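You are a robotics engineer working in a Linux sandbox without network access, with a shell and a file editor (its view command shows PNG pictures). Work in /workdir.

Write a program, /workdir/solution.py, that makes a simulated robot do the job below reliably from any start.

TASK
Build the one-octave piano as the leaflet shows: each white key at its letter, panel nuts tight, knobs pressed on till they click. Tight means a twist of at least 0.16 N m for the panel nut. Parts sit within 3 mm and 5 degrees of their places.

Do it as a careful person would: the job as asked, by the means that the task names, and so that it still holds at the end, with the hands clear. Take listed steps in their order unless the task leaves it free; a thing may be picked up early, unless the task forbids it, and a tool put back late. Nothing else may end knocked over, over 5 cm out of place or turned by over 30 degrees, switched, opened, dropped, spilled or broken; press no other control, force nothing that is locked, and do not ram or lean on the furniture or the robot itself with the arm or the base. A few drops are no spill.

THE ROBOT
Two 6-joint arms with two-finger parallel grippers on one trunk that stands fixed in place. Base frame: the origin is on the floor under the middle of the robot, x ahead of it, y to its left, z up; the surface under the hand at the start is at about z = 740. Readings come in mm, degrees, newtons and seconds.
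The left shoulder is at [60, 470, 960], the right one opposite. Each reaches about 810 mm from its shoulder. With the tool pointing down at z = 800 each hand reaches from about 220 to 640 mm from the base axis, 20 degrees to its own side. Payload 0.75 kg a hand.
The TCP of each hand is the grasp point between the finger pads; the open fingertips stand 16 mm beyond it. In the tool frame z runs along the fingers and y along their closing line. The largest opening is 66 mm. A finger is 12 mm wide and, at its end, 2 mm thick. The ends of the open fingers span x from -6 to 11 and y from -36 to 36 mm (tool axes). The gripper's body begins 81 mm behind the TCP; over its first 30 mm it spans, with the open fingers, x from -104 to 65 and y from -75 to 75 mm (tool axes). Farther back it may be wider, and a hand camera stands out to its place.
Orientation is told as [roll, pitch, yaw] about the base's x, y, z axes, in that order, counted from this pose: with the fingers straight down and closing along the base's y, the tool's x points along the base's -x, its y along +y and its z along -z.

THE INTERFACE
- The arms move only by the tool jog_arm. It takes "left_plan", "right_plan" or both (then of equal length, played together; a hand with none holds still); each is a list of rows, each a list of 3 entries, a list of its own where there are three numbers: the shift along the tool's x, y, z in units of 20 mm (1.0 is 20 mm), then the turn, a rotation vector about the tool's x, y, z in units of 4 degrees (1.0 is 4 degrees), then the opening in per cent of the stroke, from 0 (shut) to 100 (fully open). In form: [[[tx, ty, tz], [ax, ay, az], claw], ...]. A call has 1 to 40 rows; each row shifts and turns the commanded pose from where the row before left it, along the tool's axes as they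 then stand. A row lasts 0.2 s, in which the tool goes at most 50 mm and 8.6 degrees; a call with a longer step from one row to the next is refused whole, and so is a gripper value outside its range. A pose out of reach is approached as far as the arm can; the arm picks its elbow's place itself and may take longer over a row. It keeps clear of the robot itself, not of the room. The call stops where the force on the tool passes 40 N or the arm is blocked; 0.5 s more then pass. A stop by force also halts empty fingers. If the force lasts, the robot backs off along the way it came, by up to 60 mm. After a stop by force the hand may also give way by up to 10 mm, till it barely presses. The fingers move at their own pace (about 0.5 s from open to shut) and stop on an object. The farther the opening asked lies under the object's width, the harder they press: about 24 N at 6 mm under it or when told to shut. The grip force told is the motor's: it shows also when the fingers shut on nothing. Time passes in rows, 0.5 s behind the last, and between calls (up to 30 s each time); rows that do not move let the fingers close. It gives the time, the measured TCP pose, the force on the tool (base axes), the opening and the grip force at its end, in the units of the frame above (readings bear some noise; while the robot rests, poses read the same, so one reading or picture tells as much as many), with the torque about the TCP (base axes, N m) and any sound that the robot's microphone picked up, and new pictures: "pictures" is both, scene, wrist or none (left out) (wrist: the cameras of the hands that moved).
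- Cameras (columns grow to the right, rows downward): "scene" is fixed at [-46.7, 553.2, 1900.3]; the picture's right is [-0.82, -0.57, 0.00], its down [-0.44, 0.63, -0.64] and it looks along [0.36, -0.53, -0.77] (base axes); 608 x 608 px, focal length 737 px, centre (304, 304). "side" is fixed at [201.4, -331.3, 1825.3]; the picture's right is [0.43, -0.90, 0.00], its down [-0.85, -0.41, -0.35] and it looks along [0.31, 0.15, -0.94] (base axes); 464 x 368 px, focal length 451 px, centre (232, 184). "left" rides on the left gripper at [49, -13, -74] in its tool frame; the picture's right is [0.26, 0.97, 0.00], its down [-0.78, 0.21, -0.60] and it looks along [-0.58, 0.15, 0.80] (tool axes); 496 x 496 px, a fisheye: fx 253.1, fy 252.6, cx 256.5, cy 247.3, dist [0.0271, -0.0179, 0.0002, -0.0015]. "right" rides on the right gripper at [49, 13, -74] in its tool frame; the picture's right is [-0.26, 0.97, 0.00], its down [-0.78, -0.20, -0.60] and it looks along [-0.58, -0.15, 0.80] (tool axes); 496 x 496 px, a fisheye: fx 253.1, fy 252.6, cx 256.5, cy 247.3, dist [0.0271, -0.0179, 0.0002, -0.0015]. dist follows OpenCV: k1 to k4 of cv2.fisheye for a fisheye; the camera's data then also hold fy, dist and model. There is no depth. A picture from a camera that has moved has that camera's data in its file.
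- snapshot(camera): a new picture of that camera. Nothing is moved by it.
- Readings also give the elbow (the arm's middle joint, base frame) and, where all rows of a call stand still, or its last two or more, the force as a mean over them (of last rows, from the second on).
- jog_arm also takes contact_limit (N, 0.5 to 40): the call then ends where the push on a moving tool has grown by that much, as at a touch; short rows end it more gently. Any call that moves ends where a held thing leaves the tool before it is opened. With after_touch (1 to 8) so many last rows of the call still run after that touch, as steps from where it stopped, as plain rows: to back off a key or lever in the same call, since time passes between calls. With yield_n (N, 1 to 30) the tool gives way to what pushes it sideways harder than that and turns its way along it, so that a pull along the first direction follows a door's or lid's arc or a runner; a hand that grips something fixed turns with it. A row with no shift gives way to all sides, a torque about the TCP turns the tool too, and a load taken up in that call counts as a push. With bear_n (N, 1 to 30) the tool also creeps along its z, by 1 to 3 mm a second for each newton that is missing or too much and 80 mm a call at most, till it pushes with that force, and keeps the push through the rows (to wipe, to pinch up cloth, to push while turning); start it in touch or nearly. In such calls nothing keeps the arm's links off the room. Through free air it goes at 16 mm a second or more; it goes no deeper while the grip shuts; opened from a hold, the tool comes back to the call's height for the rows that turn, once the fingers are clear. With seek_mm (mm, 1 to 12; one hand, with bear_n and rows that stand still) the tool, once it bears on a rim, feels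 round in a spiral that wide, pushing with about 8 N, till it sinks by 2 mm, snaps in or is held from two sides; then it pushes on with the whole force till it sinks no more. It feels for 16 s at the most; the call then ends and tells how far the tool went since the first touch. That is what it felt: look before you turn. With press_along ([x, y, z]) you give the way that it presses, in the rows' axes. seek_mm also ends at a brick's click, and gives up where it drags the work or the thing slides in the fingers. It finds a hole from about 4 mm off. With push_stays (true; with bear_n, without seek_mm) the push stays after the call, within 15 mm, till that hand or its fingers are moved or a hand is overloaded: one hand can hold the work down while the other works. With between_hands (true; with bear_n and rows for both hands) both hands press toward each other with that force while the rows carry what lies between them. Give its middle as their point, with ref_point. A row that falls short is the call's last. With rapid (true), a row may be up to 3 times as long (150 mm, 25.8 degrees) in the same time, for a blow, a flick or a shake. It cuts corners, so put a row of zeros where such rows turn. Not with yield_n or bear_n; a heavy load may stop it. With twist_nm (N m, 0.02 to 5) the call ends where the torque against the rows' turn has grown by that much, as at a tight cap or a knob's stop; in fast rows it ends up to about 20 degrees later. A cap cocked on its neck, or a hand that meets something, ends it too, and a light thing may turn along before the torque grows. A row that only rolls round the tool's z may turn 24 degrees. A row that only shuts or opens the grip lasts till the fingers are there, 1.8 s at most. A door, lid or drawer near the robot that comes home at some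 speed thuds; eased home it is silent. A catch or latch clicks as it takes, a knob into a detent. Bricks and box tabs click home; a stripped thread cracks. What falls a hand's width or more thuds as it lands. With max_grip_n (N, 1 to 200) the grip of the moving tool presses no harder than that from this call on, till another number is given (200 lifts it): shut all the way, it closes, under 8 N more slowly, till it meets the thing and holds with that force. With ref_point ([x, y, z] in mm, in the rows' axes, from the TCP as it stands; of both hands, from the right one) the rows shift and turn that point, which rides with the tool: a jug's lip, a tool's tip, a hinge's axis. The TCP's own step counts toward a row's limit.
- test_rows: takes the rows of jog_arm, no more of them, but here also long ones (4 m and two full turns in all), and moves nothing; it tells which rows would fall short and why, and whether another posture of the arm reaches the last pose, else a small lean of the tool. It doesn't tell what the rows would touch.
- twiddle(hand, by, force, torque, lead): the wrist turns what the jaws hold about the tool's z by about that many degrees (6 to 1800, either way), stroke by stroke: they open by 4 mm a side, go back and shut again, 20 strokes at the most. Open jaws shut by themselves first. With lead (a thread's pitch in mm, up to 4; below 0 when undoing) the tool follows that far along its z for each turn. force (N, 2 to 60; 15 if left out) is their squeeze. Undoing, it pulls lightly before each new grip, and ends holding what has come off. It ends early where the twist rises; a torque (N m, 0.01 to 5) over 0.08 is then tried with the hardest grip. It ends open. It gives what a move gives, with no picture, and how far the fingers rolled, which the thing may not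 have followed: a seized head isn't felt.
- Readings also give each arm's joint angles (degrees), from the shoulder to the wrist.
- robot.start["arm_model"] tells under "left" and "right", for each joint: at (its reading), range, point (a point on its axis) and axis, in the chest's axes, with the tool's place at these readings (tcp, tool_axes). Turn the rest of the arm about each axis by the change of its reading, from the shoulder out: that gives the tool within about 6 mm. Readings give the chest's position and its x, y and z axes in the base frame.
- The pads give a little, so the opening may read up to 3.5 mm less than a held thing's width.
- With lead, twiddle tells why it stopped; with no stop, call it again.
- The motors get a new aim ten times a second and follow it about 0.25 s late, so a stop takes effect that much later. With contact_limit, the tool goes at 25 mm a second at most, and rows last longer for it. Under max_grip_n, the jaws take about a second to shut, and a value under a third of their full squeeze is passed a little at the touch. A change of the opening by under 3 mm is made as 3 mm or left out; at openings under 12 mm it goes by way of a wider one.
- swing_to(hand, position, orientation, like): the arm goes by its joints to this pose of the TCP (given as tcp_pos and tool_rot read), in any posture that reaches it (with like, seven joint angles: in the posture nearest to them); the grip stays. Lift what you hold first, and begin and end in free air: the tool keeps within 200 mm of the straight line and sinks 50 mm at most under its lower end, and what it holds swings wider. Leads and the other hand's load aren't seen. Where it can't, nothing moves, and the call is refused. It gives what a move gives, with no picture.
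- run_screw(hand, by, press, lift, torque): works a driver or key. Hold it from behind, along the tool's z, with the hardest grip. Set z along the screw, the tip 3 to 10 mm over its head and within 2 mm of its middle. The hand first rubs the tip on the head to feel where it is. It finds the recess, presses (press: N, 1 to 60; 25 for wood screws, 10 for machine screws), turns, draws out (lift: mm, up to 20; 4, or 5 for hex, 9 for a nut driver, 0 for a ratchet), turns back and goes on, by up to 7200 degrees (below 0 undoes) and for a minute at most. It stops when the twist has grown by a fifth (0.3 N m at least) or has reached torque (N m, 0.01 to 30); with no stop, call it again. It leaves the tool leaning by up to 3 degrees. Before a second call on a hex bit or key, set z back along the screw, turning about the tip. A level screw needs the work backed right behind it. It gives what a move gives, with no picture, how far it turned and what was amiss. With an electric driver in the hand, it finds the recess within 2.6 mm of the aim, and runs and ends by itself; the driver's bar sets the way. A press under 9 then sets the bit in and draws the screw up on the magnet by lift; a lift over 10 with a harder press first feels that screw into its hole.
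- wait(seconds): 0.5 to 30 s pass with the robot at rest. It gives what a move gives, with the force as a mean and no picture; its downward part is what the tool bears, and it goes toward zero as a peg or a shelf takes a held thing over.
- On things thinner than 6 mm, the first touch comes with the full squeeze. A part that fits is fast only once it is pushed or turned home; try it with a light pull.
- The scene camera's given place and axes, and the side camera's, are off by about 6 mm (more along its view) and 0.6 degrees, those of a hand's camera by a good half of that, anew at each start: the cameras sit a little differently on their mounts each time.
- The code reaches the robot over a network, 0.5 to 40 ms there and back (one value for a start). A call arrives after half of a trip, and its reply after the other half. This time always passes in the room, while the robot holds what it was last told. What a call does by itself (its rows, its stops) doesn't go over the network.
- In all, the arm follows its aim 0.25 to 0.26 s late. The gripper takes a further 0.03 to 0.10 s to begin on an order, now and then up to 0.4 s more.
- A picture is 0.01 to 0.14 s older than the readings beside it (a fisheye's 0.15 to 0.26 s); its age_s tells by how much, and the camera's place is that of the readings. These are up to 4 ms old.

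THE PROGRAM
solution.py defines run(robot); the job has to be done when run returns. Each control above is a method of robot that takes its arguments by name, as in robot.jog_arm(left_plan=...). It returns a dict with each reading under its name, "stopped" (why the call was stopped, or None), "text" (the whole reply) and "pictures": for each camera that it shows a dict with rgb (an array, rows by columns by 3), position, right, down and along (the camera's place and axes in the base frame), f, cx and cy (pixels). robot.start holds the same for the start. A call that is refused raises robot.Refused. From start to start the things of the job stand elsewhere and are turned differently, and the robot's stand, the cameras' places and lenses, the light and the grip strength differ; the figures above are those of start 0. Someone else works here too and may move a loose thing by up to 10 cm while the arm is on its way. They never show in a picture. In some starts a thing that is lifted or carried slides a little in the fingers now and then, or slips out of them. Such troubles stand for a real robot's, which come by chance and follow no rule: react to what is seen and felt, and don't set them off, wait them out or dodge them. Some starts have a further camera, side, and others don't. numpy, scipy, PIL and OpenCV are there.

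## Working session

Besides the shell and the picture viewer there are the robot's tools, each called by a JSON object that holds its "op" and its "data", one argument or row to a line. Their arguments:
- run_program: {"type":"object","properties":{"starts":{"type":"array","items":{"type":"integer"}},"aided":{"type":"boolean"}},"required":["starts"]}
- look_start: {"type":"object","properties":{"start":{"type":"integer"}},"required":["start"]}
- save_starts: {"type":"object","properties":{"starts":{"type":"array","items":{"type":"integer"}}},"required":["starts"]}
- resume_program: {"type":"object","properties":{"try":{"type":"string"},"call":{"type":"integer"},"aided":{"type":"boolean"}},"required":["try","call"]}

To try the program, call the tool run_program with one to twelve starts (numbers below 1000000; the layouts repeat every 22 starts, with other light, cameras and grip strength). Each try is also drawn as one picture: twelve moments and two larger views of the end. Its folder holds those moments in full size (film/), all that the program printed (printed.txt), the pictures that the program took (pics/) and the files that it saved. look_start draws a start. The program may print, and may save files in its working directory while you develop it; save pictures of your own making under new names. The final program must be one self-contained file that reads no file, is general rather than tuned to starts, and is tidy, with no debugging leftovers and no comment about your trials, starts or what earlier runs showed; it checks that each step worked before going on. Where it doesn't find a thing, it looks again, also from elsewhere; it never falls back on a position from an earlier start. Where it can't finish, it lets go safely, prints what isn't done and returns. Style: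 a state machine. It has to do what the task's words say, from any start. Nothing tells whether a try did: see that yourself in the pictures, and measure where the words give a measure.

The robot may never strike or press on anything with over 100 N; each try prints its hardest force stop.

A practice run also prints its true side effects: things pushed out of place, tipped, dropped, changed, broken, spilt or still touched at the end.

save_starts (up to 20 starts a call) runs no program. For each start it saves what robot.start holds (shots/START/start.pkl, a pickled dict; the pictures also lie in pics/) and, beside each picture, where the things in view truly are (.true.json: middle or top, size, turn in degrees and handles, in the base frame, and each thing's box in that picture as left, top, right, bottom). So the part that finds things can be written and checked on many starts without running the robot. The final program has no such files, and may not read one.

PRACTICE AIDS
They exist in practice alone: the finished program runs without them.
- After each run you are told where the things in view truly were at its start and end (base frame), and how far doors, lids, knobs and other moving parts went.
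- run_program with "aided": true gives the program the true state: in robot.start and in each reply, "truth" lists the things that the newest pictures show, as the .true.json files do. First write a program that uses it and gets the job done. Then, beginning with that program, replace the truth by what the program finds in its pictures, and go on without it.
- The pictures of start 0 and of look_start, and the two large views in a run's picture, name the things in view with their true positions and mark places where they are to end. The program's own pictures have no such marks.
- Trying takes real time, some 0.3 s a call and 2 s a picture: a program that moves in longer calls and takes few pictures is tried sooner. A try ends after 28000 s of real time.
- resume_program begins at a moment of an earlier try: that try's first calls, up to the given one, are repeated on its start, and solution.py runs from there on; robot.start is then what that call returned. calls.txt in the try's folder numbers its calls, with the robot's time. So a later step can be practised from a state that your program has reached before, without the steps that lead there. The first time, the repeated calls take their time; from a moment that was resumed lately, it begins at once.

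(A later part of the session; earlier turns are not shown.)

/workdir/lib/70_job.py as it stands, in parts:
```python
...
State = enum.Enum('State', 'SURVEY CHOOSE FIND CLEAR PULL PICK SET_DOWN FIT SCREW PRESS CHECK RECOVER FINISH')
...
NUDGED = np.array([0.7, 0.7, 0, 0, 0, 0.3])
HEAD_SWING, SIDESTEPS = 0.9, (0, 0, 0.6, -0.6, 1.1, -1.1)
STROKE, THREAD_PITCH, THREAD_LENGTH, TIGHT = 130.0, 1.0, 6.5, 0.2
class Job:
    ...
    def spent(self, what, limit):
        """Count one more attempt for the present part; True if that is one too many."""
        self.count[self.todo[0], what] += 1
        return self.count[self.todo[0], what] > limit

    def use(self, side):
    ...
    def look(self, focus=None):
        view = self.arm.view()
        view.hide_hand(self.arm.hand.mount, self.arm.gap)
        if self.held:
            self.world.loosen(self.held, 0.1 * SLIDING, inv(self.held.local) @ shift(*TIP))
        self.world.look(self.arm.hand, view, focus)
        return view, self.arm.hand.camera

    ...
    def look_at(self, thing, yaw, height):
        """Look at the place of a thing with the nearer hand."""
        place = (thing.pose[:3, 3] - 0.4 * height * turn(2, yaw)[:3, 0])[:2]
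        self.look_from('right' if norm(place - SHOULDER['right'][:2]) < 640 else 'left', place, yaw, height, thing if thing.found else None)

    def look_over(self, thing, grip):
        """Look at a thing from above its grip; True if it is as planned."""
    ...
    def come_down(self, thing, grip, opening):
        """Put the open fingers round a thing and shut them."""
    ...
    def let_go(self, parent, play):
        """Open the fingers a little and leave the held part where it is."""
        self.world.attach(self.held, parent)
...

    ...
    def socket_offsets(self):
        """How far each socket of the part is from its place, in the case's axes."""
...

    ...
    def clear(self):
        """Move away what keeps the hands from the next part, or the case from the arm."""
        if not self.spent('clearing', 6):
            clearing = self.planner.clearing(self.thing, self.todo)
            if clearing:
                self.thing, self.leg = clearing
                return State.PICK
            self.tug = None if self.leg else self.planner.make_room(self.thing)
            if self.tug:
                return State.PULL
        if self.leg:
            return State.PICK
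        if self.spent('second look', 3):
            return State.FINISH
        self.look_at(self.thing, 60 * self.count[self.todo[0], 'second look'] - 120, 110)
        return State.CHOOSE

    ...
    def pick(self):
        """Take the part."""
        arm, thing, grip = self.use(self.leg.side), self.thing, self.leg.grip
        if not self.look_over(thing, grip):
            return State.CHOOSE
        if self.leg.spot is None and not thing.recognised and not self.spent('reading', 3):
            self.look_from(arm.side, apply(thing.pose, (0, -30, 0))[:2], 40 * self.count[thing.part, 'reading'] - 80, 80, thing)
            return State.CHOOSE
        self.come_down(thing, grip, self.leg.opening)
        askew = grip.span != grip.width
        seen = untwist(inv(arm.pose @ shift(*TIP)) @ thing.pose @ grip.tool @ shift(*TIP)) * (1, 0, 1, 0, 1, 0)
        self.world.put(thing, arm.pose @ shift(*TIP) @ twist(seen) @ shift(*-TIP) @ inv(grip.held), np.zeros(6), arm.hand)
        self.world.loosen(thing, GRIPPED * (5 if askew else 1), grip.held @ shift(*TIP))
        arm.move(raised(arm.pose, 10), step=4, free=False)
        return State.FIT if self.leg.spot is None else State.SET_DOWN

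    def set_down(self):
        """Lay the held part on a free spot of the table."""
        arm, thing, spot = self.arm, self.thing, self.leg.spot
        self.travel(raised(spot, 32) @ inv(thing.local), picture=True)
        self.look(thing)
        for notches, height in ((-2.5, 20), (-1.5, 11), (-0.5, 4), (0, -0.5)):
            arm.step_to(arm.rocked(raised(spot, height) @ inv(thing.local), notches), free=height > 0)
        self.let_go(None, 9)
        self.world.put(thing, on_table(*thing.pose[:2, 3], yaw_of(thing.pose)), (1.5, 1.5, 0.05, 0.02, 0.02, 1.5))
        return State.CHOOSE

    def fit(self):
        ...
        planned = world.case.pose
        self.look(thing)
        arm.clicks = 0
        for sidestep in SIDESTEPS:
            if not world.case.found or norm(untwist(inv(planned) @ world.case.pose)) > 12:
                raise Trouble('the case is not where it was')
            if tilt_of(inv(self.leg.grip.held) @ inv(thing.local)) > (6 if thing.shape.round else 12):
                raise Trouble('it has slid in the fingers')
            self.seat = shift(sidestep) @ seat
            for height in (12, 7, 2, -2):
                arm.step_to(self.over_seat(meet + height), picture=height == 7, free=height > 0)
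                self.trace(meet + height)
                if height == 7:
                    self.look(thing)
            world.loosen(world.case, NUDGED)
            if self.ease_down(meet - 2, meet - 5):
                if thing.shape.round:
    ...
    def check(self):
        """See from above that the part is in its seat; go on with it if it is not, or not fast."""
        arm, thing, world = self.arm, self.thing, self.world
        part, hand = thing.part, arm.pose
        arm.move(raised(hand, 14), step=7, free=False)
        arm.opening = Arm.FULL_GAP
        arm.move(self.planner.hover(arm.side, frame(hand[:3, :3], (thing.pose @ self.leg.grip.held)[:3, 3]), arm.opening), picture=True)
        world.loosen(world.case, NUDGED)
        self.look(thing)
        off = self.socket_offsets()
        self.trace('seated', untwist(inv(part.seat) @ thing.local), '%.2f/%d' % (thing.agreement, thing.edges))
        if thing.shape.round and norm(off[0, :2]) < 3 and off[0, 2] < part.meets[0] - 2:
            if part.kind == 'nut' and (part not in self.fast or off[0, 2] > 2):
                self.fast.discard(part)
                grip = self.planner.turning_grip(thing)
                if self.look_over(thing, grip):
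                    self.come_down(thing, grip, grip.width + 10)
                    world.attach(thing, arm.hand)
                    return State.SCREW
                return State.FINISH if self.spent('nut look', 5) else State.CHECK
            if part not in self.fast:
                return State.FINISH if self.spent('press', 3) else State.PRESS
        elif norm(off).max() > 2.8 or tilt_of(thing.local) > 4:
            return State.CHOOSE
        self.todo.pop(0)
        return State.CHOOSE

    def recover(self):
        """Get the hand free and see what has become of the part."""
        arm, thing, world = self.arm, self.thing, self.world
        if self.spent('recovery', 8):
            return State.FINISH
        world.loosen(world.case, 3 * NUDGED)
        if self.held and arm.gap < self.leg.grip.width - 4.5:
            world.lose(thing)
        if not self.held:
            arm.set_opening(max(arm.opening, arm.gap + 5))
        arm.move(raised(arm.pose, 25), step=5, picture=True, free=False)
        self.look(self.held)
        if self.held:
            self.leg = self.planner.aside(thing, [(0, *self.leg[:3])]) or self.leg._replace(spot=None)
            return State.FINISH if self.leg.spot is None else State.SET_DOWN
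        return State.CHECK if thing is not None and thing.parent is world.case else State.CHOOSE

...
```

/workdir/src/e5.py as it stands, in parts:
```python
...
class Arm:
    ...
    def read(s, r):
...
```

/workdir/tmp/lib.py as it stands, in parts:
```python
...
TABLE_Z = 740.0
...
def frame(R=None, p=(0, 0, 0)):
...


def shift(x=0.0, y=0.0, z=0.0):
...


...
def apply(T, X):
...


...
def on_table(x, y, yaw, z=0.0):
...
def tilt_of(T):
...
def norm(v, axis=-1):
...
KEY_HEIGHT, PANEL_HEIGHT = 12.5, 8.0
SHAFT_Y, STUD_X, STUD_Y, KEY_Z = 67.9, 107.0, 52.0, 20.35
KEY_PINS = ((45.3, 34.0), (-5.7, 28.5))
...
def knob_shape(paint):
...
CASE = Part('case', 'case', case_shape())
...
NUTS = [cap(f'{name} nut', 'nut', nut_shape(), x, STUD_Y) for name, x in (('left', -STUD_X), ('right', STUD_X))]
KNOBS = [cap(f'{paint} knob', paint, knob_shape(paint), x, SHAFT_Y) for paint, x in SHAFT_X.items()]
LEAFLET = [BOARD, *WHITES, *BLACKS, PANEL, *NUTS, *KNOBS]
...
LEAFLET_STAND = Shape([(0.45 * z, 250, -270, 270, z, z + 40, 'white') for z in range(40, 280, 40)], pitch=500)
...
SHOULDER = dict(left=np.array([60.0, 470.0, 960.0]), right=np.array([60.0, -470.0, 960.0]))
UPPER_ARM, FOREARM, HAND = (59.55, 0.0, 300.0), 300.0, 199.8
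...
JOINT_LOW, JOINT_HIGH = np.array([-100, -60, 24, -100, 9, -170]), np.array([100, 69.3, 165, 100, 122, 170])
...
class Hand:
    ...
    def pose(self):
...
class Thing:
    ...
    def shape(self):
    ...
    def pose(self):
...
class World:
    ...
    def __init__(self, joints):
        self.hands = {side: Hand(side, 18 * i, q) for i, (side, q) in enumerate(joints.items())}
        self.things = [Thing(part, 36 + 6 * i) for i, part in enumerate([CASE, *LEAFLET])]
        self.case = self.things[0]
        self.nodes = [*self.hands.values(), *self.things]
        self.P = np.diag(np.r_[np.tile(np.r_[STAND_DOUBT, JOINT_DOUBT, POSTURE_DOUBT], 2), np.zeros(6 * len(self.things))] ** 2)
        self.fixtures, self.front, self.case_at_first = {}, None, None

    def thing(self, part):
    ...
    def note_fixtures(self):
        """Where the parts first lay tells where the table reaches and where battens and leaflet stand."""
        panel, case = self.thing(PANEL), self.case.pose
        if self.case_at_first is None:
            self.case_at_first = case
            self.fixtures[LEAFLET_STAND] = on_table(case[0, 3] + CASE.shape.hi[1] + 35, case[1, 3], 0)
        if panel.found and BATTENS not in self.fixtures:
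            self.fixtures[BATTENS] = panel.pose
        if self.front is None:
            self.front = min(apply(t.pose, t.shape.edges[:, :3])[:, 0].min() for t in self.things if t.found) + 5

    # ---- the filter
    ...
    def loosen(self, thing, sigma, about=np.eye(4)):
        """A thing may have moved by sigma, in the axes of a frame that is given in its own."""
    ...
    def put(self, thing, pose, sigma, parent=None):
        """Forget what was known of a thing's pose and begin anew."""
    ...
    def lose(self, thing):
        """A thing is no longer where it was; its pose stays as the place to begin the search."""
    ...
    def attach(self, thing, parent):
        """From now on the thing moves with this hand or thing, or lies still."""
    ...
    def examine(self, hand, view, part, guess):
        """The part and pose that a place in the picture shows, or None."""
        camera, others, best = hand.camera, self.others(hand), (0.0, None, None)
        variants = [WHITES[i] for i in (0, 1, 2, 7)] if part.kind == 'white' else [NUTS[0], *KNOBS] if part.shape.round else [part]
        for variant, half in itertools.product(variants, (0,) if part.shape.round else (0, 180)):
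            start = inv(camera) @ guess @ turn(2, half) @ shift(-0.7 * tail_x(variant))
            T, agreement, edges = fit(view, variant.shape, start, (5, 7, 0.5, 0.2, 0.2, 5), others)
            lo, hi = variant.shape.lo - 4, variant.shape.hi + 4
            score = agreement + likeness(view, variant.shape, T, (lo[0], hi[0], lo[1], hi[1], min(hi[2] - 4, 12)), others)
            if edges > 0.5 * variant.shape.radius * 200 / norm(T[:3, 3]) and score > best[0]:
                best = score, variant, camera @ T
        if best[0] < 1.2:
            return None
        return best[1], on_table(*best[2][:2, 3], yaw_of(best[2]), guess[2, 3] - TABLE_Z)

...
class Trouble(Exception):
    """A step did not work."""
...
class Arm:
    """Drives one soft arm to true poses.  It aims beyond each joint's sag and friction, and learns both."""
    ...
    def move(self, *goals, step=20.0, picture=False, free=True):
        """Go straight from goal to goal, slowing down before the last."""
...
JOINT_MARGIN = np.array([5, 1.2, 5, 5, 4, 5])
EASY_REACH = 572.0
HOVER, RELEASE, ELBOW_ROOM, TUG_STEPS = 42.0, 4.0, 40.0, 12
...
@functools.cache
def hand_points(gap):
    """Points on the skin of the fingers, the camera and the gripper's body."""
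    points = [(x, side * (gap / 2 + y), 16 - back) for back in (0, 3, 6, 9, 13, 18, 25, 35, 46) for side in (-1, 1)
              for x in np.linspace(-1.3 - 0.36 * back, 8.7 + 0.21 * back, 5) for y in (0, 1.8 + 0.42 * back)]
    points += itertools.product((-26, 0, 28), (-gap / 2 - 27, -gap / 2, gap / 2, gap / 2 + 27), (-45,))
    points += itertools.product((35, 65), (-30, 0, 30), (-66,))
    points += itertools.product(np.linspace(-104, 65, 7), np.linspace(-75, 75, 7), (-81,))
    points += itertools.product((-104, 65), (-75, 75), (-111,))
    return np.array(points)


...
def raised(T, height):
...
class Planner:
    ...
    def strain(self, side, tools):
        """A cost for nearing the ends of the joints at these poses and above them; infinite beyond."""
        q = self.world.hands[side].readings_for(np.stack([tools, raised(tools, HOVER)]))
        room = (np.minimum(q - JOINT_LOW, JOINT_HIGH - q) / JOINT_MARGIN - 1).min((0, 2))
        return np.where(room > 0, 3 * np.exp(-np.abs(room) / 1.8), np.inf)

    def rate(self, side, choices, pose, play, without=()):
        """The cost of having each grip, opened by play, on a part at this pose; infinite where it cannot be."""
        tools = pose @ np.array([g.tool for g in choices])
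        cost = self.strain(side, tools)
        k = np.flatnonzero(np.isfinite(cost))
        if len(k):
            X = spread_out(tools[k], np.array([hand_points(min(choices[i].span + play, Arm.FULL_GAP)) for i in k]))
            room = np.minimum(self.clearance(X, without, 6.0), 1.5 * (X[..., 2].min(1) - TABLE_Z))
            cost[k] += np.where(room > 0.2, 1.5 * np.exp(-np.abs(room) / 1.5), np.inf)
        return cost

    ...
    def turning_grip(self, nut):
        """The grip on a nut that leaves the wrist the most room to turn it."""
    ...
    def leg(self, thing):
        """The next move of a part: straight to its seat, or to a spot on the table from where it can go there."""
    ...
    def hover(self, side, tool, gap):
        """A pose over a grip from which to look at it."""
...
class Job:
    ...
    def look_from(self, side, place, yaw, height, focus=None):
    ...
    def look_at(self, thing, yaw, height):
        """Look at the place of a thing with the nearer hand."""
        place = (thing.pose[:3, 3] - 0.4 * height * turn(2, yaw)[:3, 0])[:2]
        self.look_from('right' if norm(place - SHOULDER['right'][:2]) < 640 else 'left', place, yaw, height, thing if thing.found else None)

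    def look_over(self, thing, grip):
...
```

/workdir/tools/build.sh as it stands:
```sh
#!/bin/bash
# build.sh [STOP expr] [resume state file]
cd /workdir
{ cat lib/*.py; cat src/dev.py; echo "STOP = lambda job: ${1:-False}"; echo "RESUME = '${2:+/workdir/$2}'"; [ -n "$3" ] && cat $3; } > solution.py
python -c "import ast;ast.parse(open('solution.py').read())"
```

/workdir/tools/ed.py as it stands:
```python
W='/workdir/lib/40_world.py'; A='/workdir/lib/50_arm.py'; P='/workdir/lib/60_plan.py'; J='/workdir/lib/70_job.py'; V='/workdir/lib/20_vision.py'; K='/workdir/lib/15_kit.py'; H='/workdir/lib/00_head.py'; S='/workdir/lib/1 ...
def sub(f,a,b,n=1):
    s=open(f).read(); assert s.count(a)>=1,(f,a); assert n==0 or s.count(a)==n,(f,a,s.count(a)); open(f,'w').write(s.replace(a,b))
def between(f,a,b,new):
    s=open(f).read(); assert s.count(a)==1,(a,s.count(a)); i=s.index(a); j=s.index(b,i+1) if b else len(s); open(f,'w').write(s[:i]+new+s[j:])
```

View /workdir/tmp/a.png

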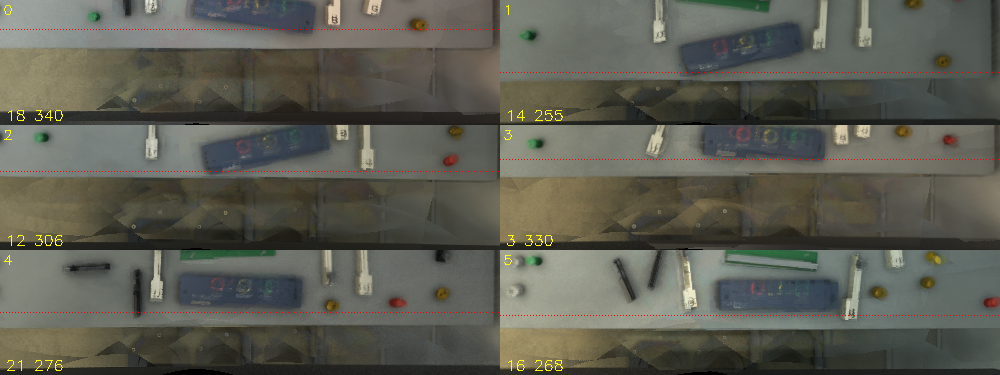

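```bash
cd /workdir; cat > tmp/e.py <<'E'
exec(open('/workdir/tools/ed.py').read())
# A trunk
sub(P,"""        room = (np.minimum(q - JOINT_LOW, JOINT_HIGH - q) / JOINT_MARGIN - 1).min((0, 2))
""","""        room = (np.minimum(q - JOINT_LOW, JOINT_HIGH - q) / JOINT_MARGIN - 1).min((0, 2))
        room = np.minimum(room, (tools[:, 0, 3] - HAND * tools[:, 0, 2] - TRUNK_X) / 12)
""")
sub(P,'"""A cost for nearing the ends of the joints at these poses and above them; infinite beyond."""','"""A cost for nearing the trunk or the ends of the joints at these poses and above them; infinite beyond."""')
sub(P,"EASY_REACH = 572.0","EASY_REACH, TRUNK_X = 572.0, 252.0")
sub(J,"""        self.let_go(None, 9)
        self.world.put(thing, on_table""","""        if thing.pose[2, 3] > TABLE_Z + 6:
            raise Trouble('it did not get down to the table')
        self.let_go(None, 9)
        self.world.put(thing, on_table""")
# C
sub(J,"HEAD_SWING, SIDESTEPS = 0.9, (0, 0, 0.6, -0.6, 1.1, -1.1)","HEAD_SWING = 0.9\nSIDESTEPS = ((0, 0), (0, 0), (-0.6, 0.2), (0.6, 0.2), (0, -0.6), (0, 0.8), (-1.1, 0), (1.1, 0))")
sub(J,"self.seat = shift(sidestep) @ seat","self.seat = shift(*sidestep) @ seat")
sub(K,"SHAFT_Y, STUD_X, STUD_Y, KEY_Z = 67.9,","SHAFT_Y, STUD_X, STUD_Y, KEY_Z = 68.0,")
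sub(K,"knob_shape(paint), x, SHAFT_Y)","knob_shape(paint), x, SHAFT_Y + 0.2)")
# D
sub(P,'''def hand_points(gap):
    """Points on the skin of the fingers, the camera and the gripper's body."""''','''def hand_points(gap, sway=0.0):
    """Points on the skin of the fingers, the camera and the gripper's body; sway widens the fingers toward their roots."""''')
sub(P,"for y in (0, 1.8 + 0.42 * back)]","for y in (0, 1.8 + (0.42 + sway) * back)]")
sub(P,"-gap / 2 - 27, -gap / 2, gap / 2, gap / 2 + 27), (-45,))","-gap / 2 - 27 - 61 * sway, -gap / 2, gap / 2, gap / 2 + 27 + 61 * sway), (-45,))")
sub(P,"np.array([hand_points(min(choices[i].span + play, Arm.FULL_GAP)) for i in k])","np.array([hand_points(min(choices[i].span + play, Arm.FULL_GAP), 0.06 * (play > RELEASE)) for i in k])")
# phantoms
sub(W,"""        if best[0] < 1.2:
            return None
""","""        if best[0] < 1.2 or apply(best[2], best[1].shape.edges[:, :3])[:, 0].min() < self.front - 45:
            return None
""")
sub(W,"self.fixtures, self.front, self.case_at_first = {}, None, None","self.fixtures, self.front, self.case_at_first = {}, 0.0, None")
sub(W,"""            self.fixtures[LEAFLET_STAND] = on_table(case[0, 3] + CASE.shape.hi[1] + 35, case[1, 3], 0)
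""","""            self.fixtures[LEAFLET_STAND] = on_table(case[0, 3] + CASE.shape.hi[1] + 35, case[1, 3], 0)
            self.front = min(apply(t.pose, t.shape.edges[:, :3])[:, 0].min() for t in self.things if t.found) + 5
""")
sub(W,"""        if self.front is None:
            self.front = min(apply(t.pose, t.shape.edges[:, :3])[:, 0].min() for t in self.things if t.found) + 5
""","")
# check
between(J,"        if thing.shape.round and norm(off[0, :2]) < 3 and off[0, 2] < part.meets[0] - 2:","    def recover(self):","""        if thing.agreement < 0.2:
            if not self.spent('view', 3):
                return State.CHECK
            world.lose(thing)
            return State.CHOOSE
        if thing.shape.round and norm(off[0, :2]) < 3 and off[0, 2] < part.meets[0] - 2:
            if part.kind == 'nut' and (part not in self.fast or off[0, 2] > 2):
                self.fast.discard(part)
                grip = self.planner.turning_grip(thing)
                if self.look_over(thing, grip):
                    self.come_down(thing, grip, grip.width + 10)
                    world.attach(thing, arm.hand)
                    return State.SCREW
                return State.FINISH if self.spent('nut look', 5) else State.CHECK
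            if part not in self.fast:
                return State.FINISH if self.spent('press', 3) else State.PRESS
        elif norm(off).max() > slack or tilt_of(thing.local) > 1.6 * slack:
            return State.CHOOSE
        elif part.kind == 'black':
            world.put(thing, world.case.pose @ part.seat, (0.4, 0.4, 0.2, 0.2, 0.3, 0.3), world.case)
        self.todo.pop(0)
        return State.CHOOSE

""")
sub(J,"""        part, hand = thing.part, arm.pose
        arm.move(raised(hand, 14), step=7, free=False)
        arm.opening = Arm.FULL_GAP
        arm.move(self.planner.hover(arm.side, frame(hand[:3, :3], (thing.pose @ self.leg.grip.held)[:3, 3]), arm.opening), picture=True)
        world.loosen(world.case, NUDGED)
        self.look(thing)
        off = self.socket_offsets()
""","""        part, hand = thing.part, arm.pose
        arm.move(raised(hand, 14), step=7, free=False)
        arm.opening = Arm.FULL_GAP
        if self.count[part, 'view']:
            self.look_at(thing, 50 * self.count[part, 'view'] - 100, 130)
        else:
            arm.move(self.planner.hover(arm.side, frame(hand[:3, :3], (thing.pose @ self.leg.grip.held)[:3, 3]), arm.opening), picture=True)
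            world.loosen(world.case, NUDGED)
            self.look(thing)
        off, slack = self.socket_offsets(), 4.8 if part.kind == 'black' else 2.8
""")
sub(J,"""        self.count[self.todo[0], what] += 1
        return self.count[self.todo[0], what] > limit
""","""        self.count[what] += 1
        return self.count[what] > limit
""")
sub(J,"self.count[self.todo[0], 'second look']","self.count['second look']")
sub(J,"self.count[thing.part, 'reading']","self.count['reading']")
sub(J,"self.count[part, 'view']","self.count['view']",0)
sub(J,"""        self.todo.pop(0)
""","""        self.todo.pop(0)
        self.count.clear()
""")
E
python tmp/e.py; grep -n "look_at" lib/70_job.py; (python tools/p1.py 0 1 2 3 4 5 6 7 8 9 10 > tmp/p1a.txt 2>&1 &  python tools/p1.py 11 12 13 14 15 16 17 18 19 20 21 > tmp/p1b.txt 2>&1; wait); cat tmp/p1a.txt tmp/p1b.txt | cut -c1-250
```

```text
82:    def look_at(self, thing, yaw, height):
199:                self.look_at(thing, *outlook)
242:        self.look_at(self.thing, 60 * self.count['second look'] - 120, 110)
386:            self.look_at(thing, 50 * self.count['view'] - 100, 130)
0 24s board:-15(605) pull72 pull36 C:10(582) D:15(565) E>l E:-5(549) F>r F:-5(533) G:-5(518) A>l A:-10(504) B:-5(490) W>l W:-5(477) pull72 b1:25(547) b2>l b2:-10(527) b3>l b3:-10(499) b4>r b4(483) b5>l b5:-5(467) 
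  ** FINISH top panel
1 19s board(522) pull72 C(520) D:5(506) E>l E:-5(493) F:15(480) G:-5(469) A>l A:-5(458) B:-5(448) W>r W:-10(440) b1(530) b2(515) b3:-10(493) b4:20(481) b5>ls b5:-5(470) pull36 panel(509) leftN(568) rightN(466) red(548) yellow(522) 
  ** FINISH green knob
2 19s board(570) pull72 C:5(578) D:10(563) E>l E(548) F:-5(534) G:-5(520) A>ls A(507) B:-5(495) W>l W:-5(484) pull72 b1(547) b2:20(527) b3>l b3:5(499) b4>r b4(482) b5>ls b5:-5(466) pull36 panel(499) leftN(570) 
  ** FINISH right nut
3 26s pull42 board:-10(589) pull72 pull36 C:5(569) D:15(555) E>l E:-5(541) F:-10(528) G:-5(516) A>l A:10(504) B:-5(493) W>ls W:-5(484) b1>r b1:5(579) b2>l b2:5(563) b3>l b3:5(541) b4>r b4(527) b5>l b5:10(515) 
  ** FINISH top panel
4 21s board:-10(577) pull72 pull66 C(542) D:10(523) E>l E:-5(506) F:5(488) G:-5(472) A>l A:-5(455) B(440) W>ls W:-15(425) b1(547) b2:15(526) b3>l b3(496) b4>l b4(478) b5>l b5(461) pull54 panel(501) leftN(572) 
  ** FINISH right nut
5 28s pull54 board:5(578) pull60 C:15(601) D:15(585) E>l E(569) F:-15(554) G(540) A>l A:-5(526) B:-5(513) W>l W:5(500) pull72 b1:25(563) b2>l b2:5(543) b3>l b3:5(514) b4>r b4(496) b5>l b5:-10(479) pull18 
  ** FINISH top panel
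6 24s pull42 board:-15(607) pull72 pull48 C:5(554) D:20(541) E>l E:-10(530) F>r F:-5(519) G:-5(509) A>l A:-10(500) B:5(492) W>l W:15(485) b1:-5(566) b2>l b2:10(552) b3>l b3:10(534) b4>r b4(523) b5>l b5:5(514) 
  ** FINISH top panel
7 17s board(566) pull72 C:5(573) D:5(562) E>l E:5(551) F:-15(540) G:-5(531) A>l A(522) B:-5(515) W>r W:-5(508) pull72 b1(527) b2:10(520) b3:-10(511) b4>l b4(507) b5>l b5:-5(505) CLEAR panel(554) leftN(579) rightN(548) red(579) 
  ** FINISH yellow knob
8 17s board(555) pull72 C:5(560) D:15(544) E>l E:-5(528) F:-5(513) G:-5(499) A>l A:-5(485) B:-5(472) W>l W:-5(460) b1(568) b2:15(550) b3>l b3:5(524) b4>l b4:5(508) b5>l b5:5(493) pull54 panel:5(505) leftN(567) rightN(458) 
  ** FINISH red knob
9 19s board(540) pull72 C(549) D:5(539) E>l E(530) F:20(521) G:-5(514) A>l A:-5(508) B:-5(503) W>ls W:-5(499) b1:15(563) b2:25(552) b3>l b3:5(538) b4>r b4(530) b5>ls b5(524) pull72 pull24 panel(522) leftN(575) 
  ** FINISH right nut
10 35s pull42 board:-10(590) pull72 pull30 C:10(586) D:20(569) E>l E:-5(553) F>r F:-5(538) G(524) A>l A:-10(510) B:-5(496) W>l W:-10(484) pull72 b1:5(556) b2>l b2:10(537) b3>l b3:10(510) b4>r b4(494) b5>l 
  ** FINISH black key 5
11 28s pull30 board:-15(596) pull72 pull36 C:5(553) D:10(544) E>l E:10(536) F>r F:-5(529) G(523) A>l A:-5(519) B(515) W>l W:10(512) b1:5(568) b2:10(558) b3>l b3:5(546) b4>l b4(540) b5>l b5:5(536) pull72 
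  ** FINISH top panel
12 38s pull30 board>r pull36 board:-15(624) C:-5(579) pull72 D:-20(540) E>l E:5(544) F:-10(550) G:-10(556) A>l A:-10(563) B(571) W>l W:-5(581) b1>l b1:5(518) b2>l b2(523) b3>r b3(532) b4>r b4(541) b5>ls 
  ** FINISH black key 5
13 19s board(561) pull72 C:-15(561) D:5(551) E>l E(542) F:-5(534) G:-5(526) A>l A:-5(519) B:-5(514) W>l W:10(509) b1>r b1:5(575) b2(564) b3>l b3(550) b4>l b4(542) b5>l b5(535) pull72 pull30 panel(521) 
  ** FINISH left nut
14 21s board:5(575) pull72 pull72 C(538) D:10(524) E>l E:-5(511) F:-5(499) G:-5(488) A>l A:-5(478) B:5(469) W>l W:-5(460) b1:-10(549) b2:-5(533) b3>l b3:5(513) b4>l b4(501) b5>l b5:5(490) pull72 panel(526) leftN(578) 
  ** FINISH right nut
15 17s board:-15(613) pull72 pull60 C:15(567) D>l D(552) E>l E:-5(538) F>r F:-5(525) G:-5(513) A>l A:-5(501) B:-5(490) W>ls W:-15(480) b1:5(577) b2:-10(560) b3>l b3:5(537) b4>l b4:5(524) b5>l b5:-10(512) pull72 
  ** FINISH top panel
16 15s board(548) pull72 C:10(553) D(537) E>l E:-5(521) F:-5(506) G:-5(492) A>l A(478) B:-5(465) W>r W:-5(453) b1:5(561) b2:10(543) b3:20(517) b4:-20(501) b5>l b5:-5(487) pull72 panel(496) leftN(566) rightN(440) red(539) yellow(508) 
  ** FINISH green knob
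17 36s pull72 CLEAR B>r CLEAR F>r pull54 board:10(606) C:-5(562) D:-25(568) E>l E:-10(574) F:-5(582) pull60 G(536) A>l A:-5(548) B:-5(560) W>ls W:-5(574) b1:-10(482) b2:-5(493) b3>l b3:-10(511) b4>l b4:-10(524) b5>l b5:-5(539) 
  ** FINISH top panel
18 28s pull24 board:-15(636) C:5(572) pull72 D>l D:-10(508) E>l E:-5(522) F>r F:-5(536) G:-5(551) A>l A:-5(566) B(582) pull36 W>l W:-5(573) b1(464) b2>l b2:-10(479) b3>l b3:5(503) b4>l b4:5(519) b5>r 
  ** FINISH black key 5
19 23s board:-15(610) pull72 pull54 C:5(570) D:5(554) E>l E:5(539) F:-15(525) G:-5(511) A>l A:-5(498) B:-5(486) W>l W:-15(474) b1:5(578) b2:25(560) b3>l b3:5(536) b4>r b4(521) b5>l b5:-10(507) pull72 pull36 panel(501) 
  ** FINISH left nut
20 27s board:-10(580) pull72 pull66 C:10(541) D:5(521) E>l E:-5(503) F:-5(484) G:-5(466) A>l A:-5(449) B(432) W>l W:10(416) b1(545) b2>l b2:-5(522) b3>l b3:-5(491) b4>l b4:-5(471) b5>r b5(452) pull48 panel(498) 
  ** FINISH left nut
21 15s board:-10(575) pull72 C:5(575) D:10(562) E>l E(550) F:-10(539) G(528) A>ls A:-5(519) B:-5(510) W>l W:-10(503) pull72 b1(523) b2:10(509) b3:-10(492) b4>l b4(482) b5>l b5(474) panel(532) leftN(578) rightN(503) red(565) 
  ** FINISH yellow knob
```

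```bash
cd /workdir; cat > tmp/e.py <<'E'
exec(open('/workdir/tools/ed.py').read())
sub(J,"""        self.look_from('right' if norm(place - SHOULDER['right'][:2]) < 640 else 'left', place, yaw, height, thing if thing.found else None)
""","""        side = 'right' if thing.parent or norm(place - SHOULDER['right'][:2]) < 640 else 'left'
        self.look_from(side, place, yaw, height, thing if thing.found else None)
""")
E
python tmp/e.py; cat tools/p1.py
```

```text
exec(open('/workdir/tools/lay.py').read().split("if __name__")[0])
WALLS={1:-686,2:-642,4:-644,7:-696,12:-634,17:-642}
def make(s,rng):
    w=World({sd:inverse(sd,shift(300,SHOULDER[sd][1]*.9,1000)@DOWN) for sd in SHOULDER})
    for part,T in tworld(s): w.put(w.thing(part),T,[.1]*6)
    ymin=min(t.pose[1,3] for t in w.things if t.found)
    w.fixtures[WALL]=on_table(500,WALLS.get(s,min(-620,ymin-65)),0); w.note_fixtures()
    P=Planner(w)
    for p in LEAFLET:
        while not w.thing(p).found:
            x,y=rng.uniform(350,570),(rng.uniform(-540,-340) if p.kind!='green' else rng.uniform(150,280))
            T=on_table(x,y,-90)
            if P.clearance(apply(T,skin(p.shape))[None],(),40.)[0]>28: w.put(w.thing(p),T,[.1]*6)
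    return w
def lean(g): return round(math.degrees(math.asin(np.clip(g.held[2,0],-1,1))))*-1
def sim(s):
    rng=np.random.default_rng(s); w=make(s,rng); j=Job.__new__(Job); j.world=w; P=j.planner=Planner(w); j.todo=list(LEAFLET); j.count=Counter(); j.look_at=lambda *a:None
    out=[]; t0=time.process_time(); st=State.CHOOSE
    while j.todo:
        if st in (State.CHOOSE,State.CLEAR):
            if st is State.CLEAR: out.append('CLEAR')
            st=getattr(j,st.name.lower())()
        elif st is State.PULL:
            n=min(len(j.tug.poses),TUG_STEPS); T=j.tug.poses[n-1]; w.case.local=T@twist(np.r_[rng.normal(size=2)*3,0,0,0,rng.normal()*2]); out.append('pull%d'%(6*n)); st=State.CHOOSE
        elif st is State.PICK:
            t,leg=j.thing,j.leg; name=t.part.name.replace('black key ','b').replace('wide key C','W').replace('key ','').replace('contact ','').replace('top ','').replace(' knob','').replace(' nut','N')
            if leg.spot is None:
                out.append('%s%s(%.0f)'%(name,':%d'%lean(leg.grip) if lean(leg.grip) else '',P.stretch(w.case.pose[None],[t.part])[0])); t.parent,t.local=w.case,t.part.seat; j.todo.pop(0)
            else: out.append(name+'>'+leg.side[0]+'s'*(leg.grip.span!=leg.grip.width)); t.local=leg.spot
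            st=State.CHOOSE
        else: out.append('\n  ** %s %s'%(st.name,j.todo[0].name)); break
    print(s,'%.0fs'%(time.process_time()-t0),' '.join(out),flush=True)
if __name__=='__main__':
    for s in map(int,sys.argv[1:]): sim(s)
```

```bash
cd /workdir; sed -i 's/t.part.seat; j.todo.pop(0)/t.part.seat; j.todo.pop(0); j.count.clear()/' tools/p1.py; (python tools/p1.py 0 1 2 3 4 5 6 7 8 9 10 > tmp/p1a.txt 2>&1 &  python tools/p1.py 11 12 13 14 15 16 17 18 19 20 21 > tmp/p1b.txt 2>&1; wait); cat tmp/p1a.txt tmp/p1b.txt | awk '{n=0; c=0; for(i=1;i<=NF;i++){if($i~/>/)n++; if($i~/CLEAR/)c++}; print $1,$2,"ferries",n,"clear",c,$NF}'
```

```text
0 26s ferries 9 clear 0 green(485)
1 19s ferries 5 clear 0 green(501)
2 17s ferries 7 clear 0 green(484)
3 27s ferries 9 clear 0 green(504)
4 22s ferries 7 clear 0 green(486)
5 27s ferries 9 clear 1 green(486)
6 22s ferries 9 clear 0 green(515)
7 15s ferries 6 clear 1 green(564)
8 14s ferries 7 clear 0 green(495)
9 14s ferries 7 clear 0 green(517)
10 29s ferries 9 clear 0 green(511)
11 29s ferries 8 clear 0 green(515)
12 36s ferries 10 clear 0 green(494)
13 17s ferries 8 clear 0 green(518)
14 20s ferries 7 clear 0 green(522)
15 20s ferries 9 clear 0 green(523)
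16 11s ferries 5 clear 0 green(481)
17 30s ferries 9 clear 2 green(490)
18 25s ferries 10 clear 0 green(494)
19 17s ferries 7 clear 0 green(487)
20 20s ferries 8 clear 0 green(481)
21 12s ferries 6 clear 0 green(531)
```

```bash
cd /workdir; tools/build.sh "_R.clock>3600"; du -sh runs; df -h /workdir | tail -1
```

```text
11G	runs
/dev/vda        252G   13G   69G  16% /
```

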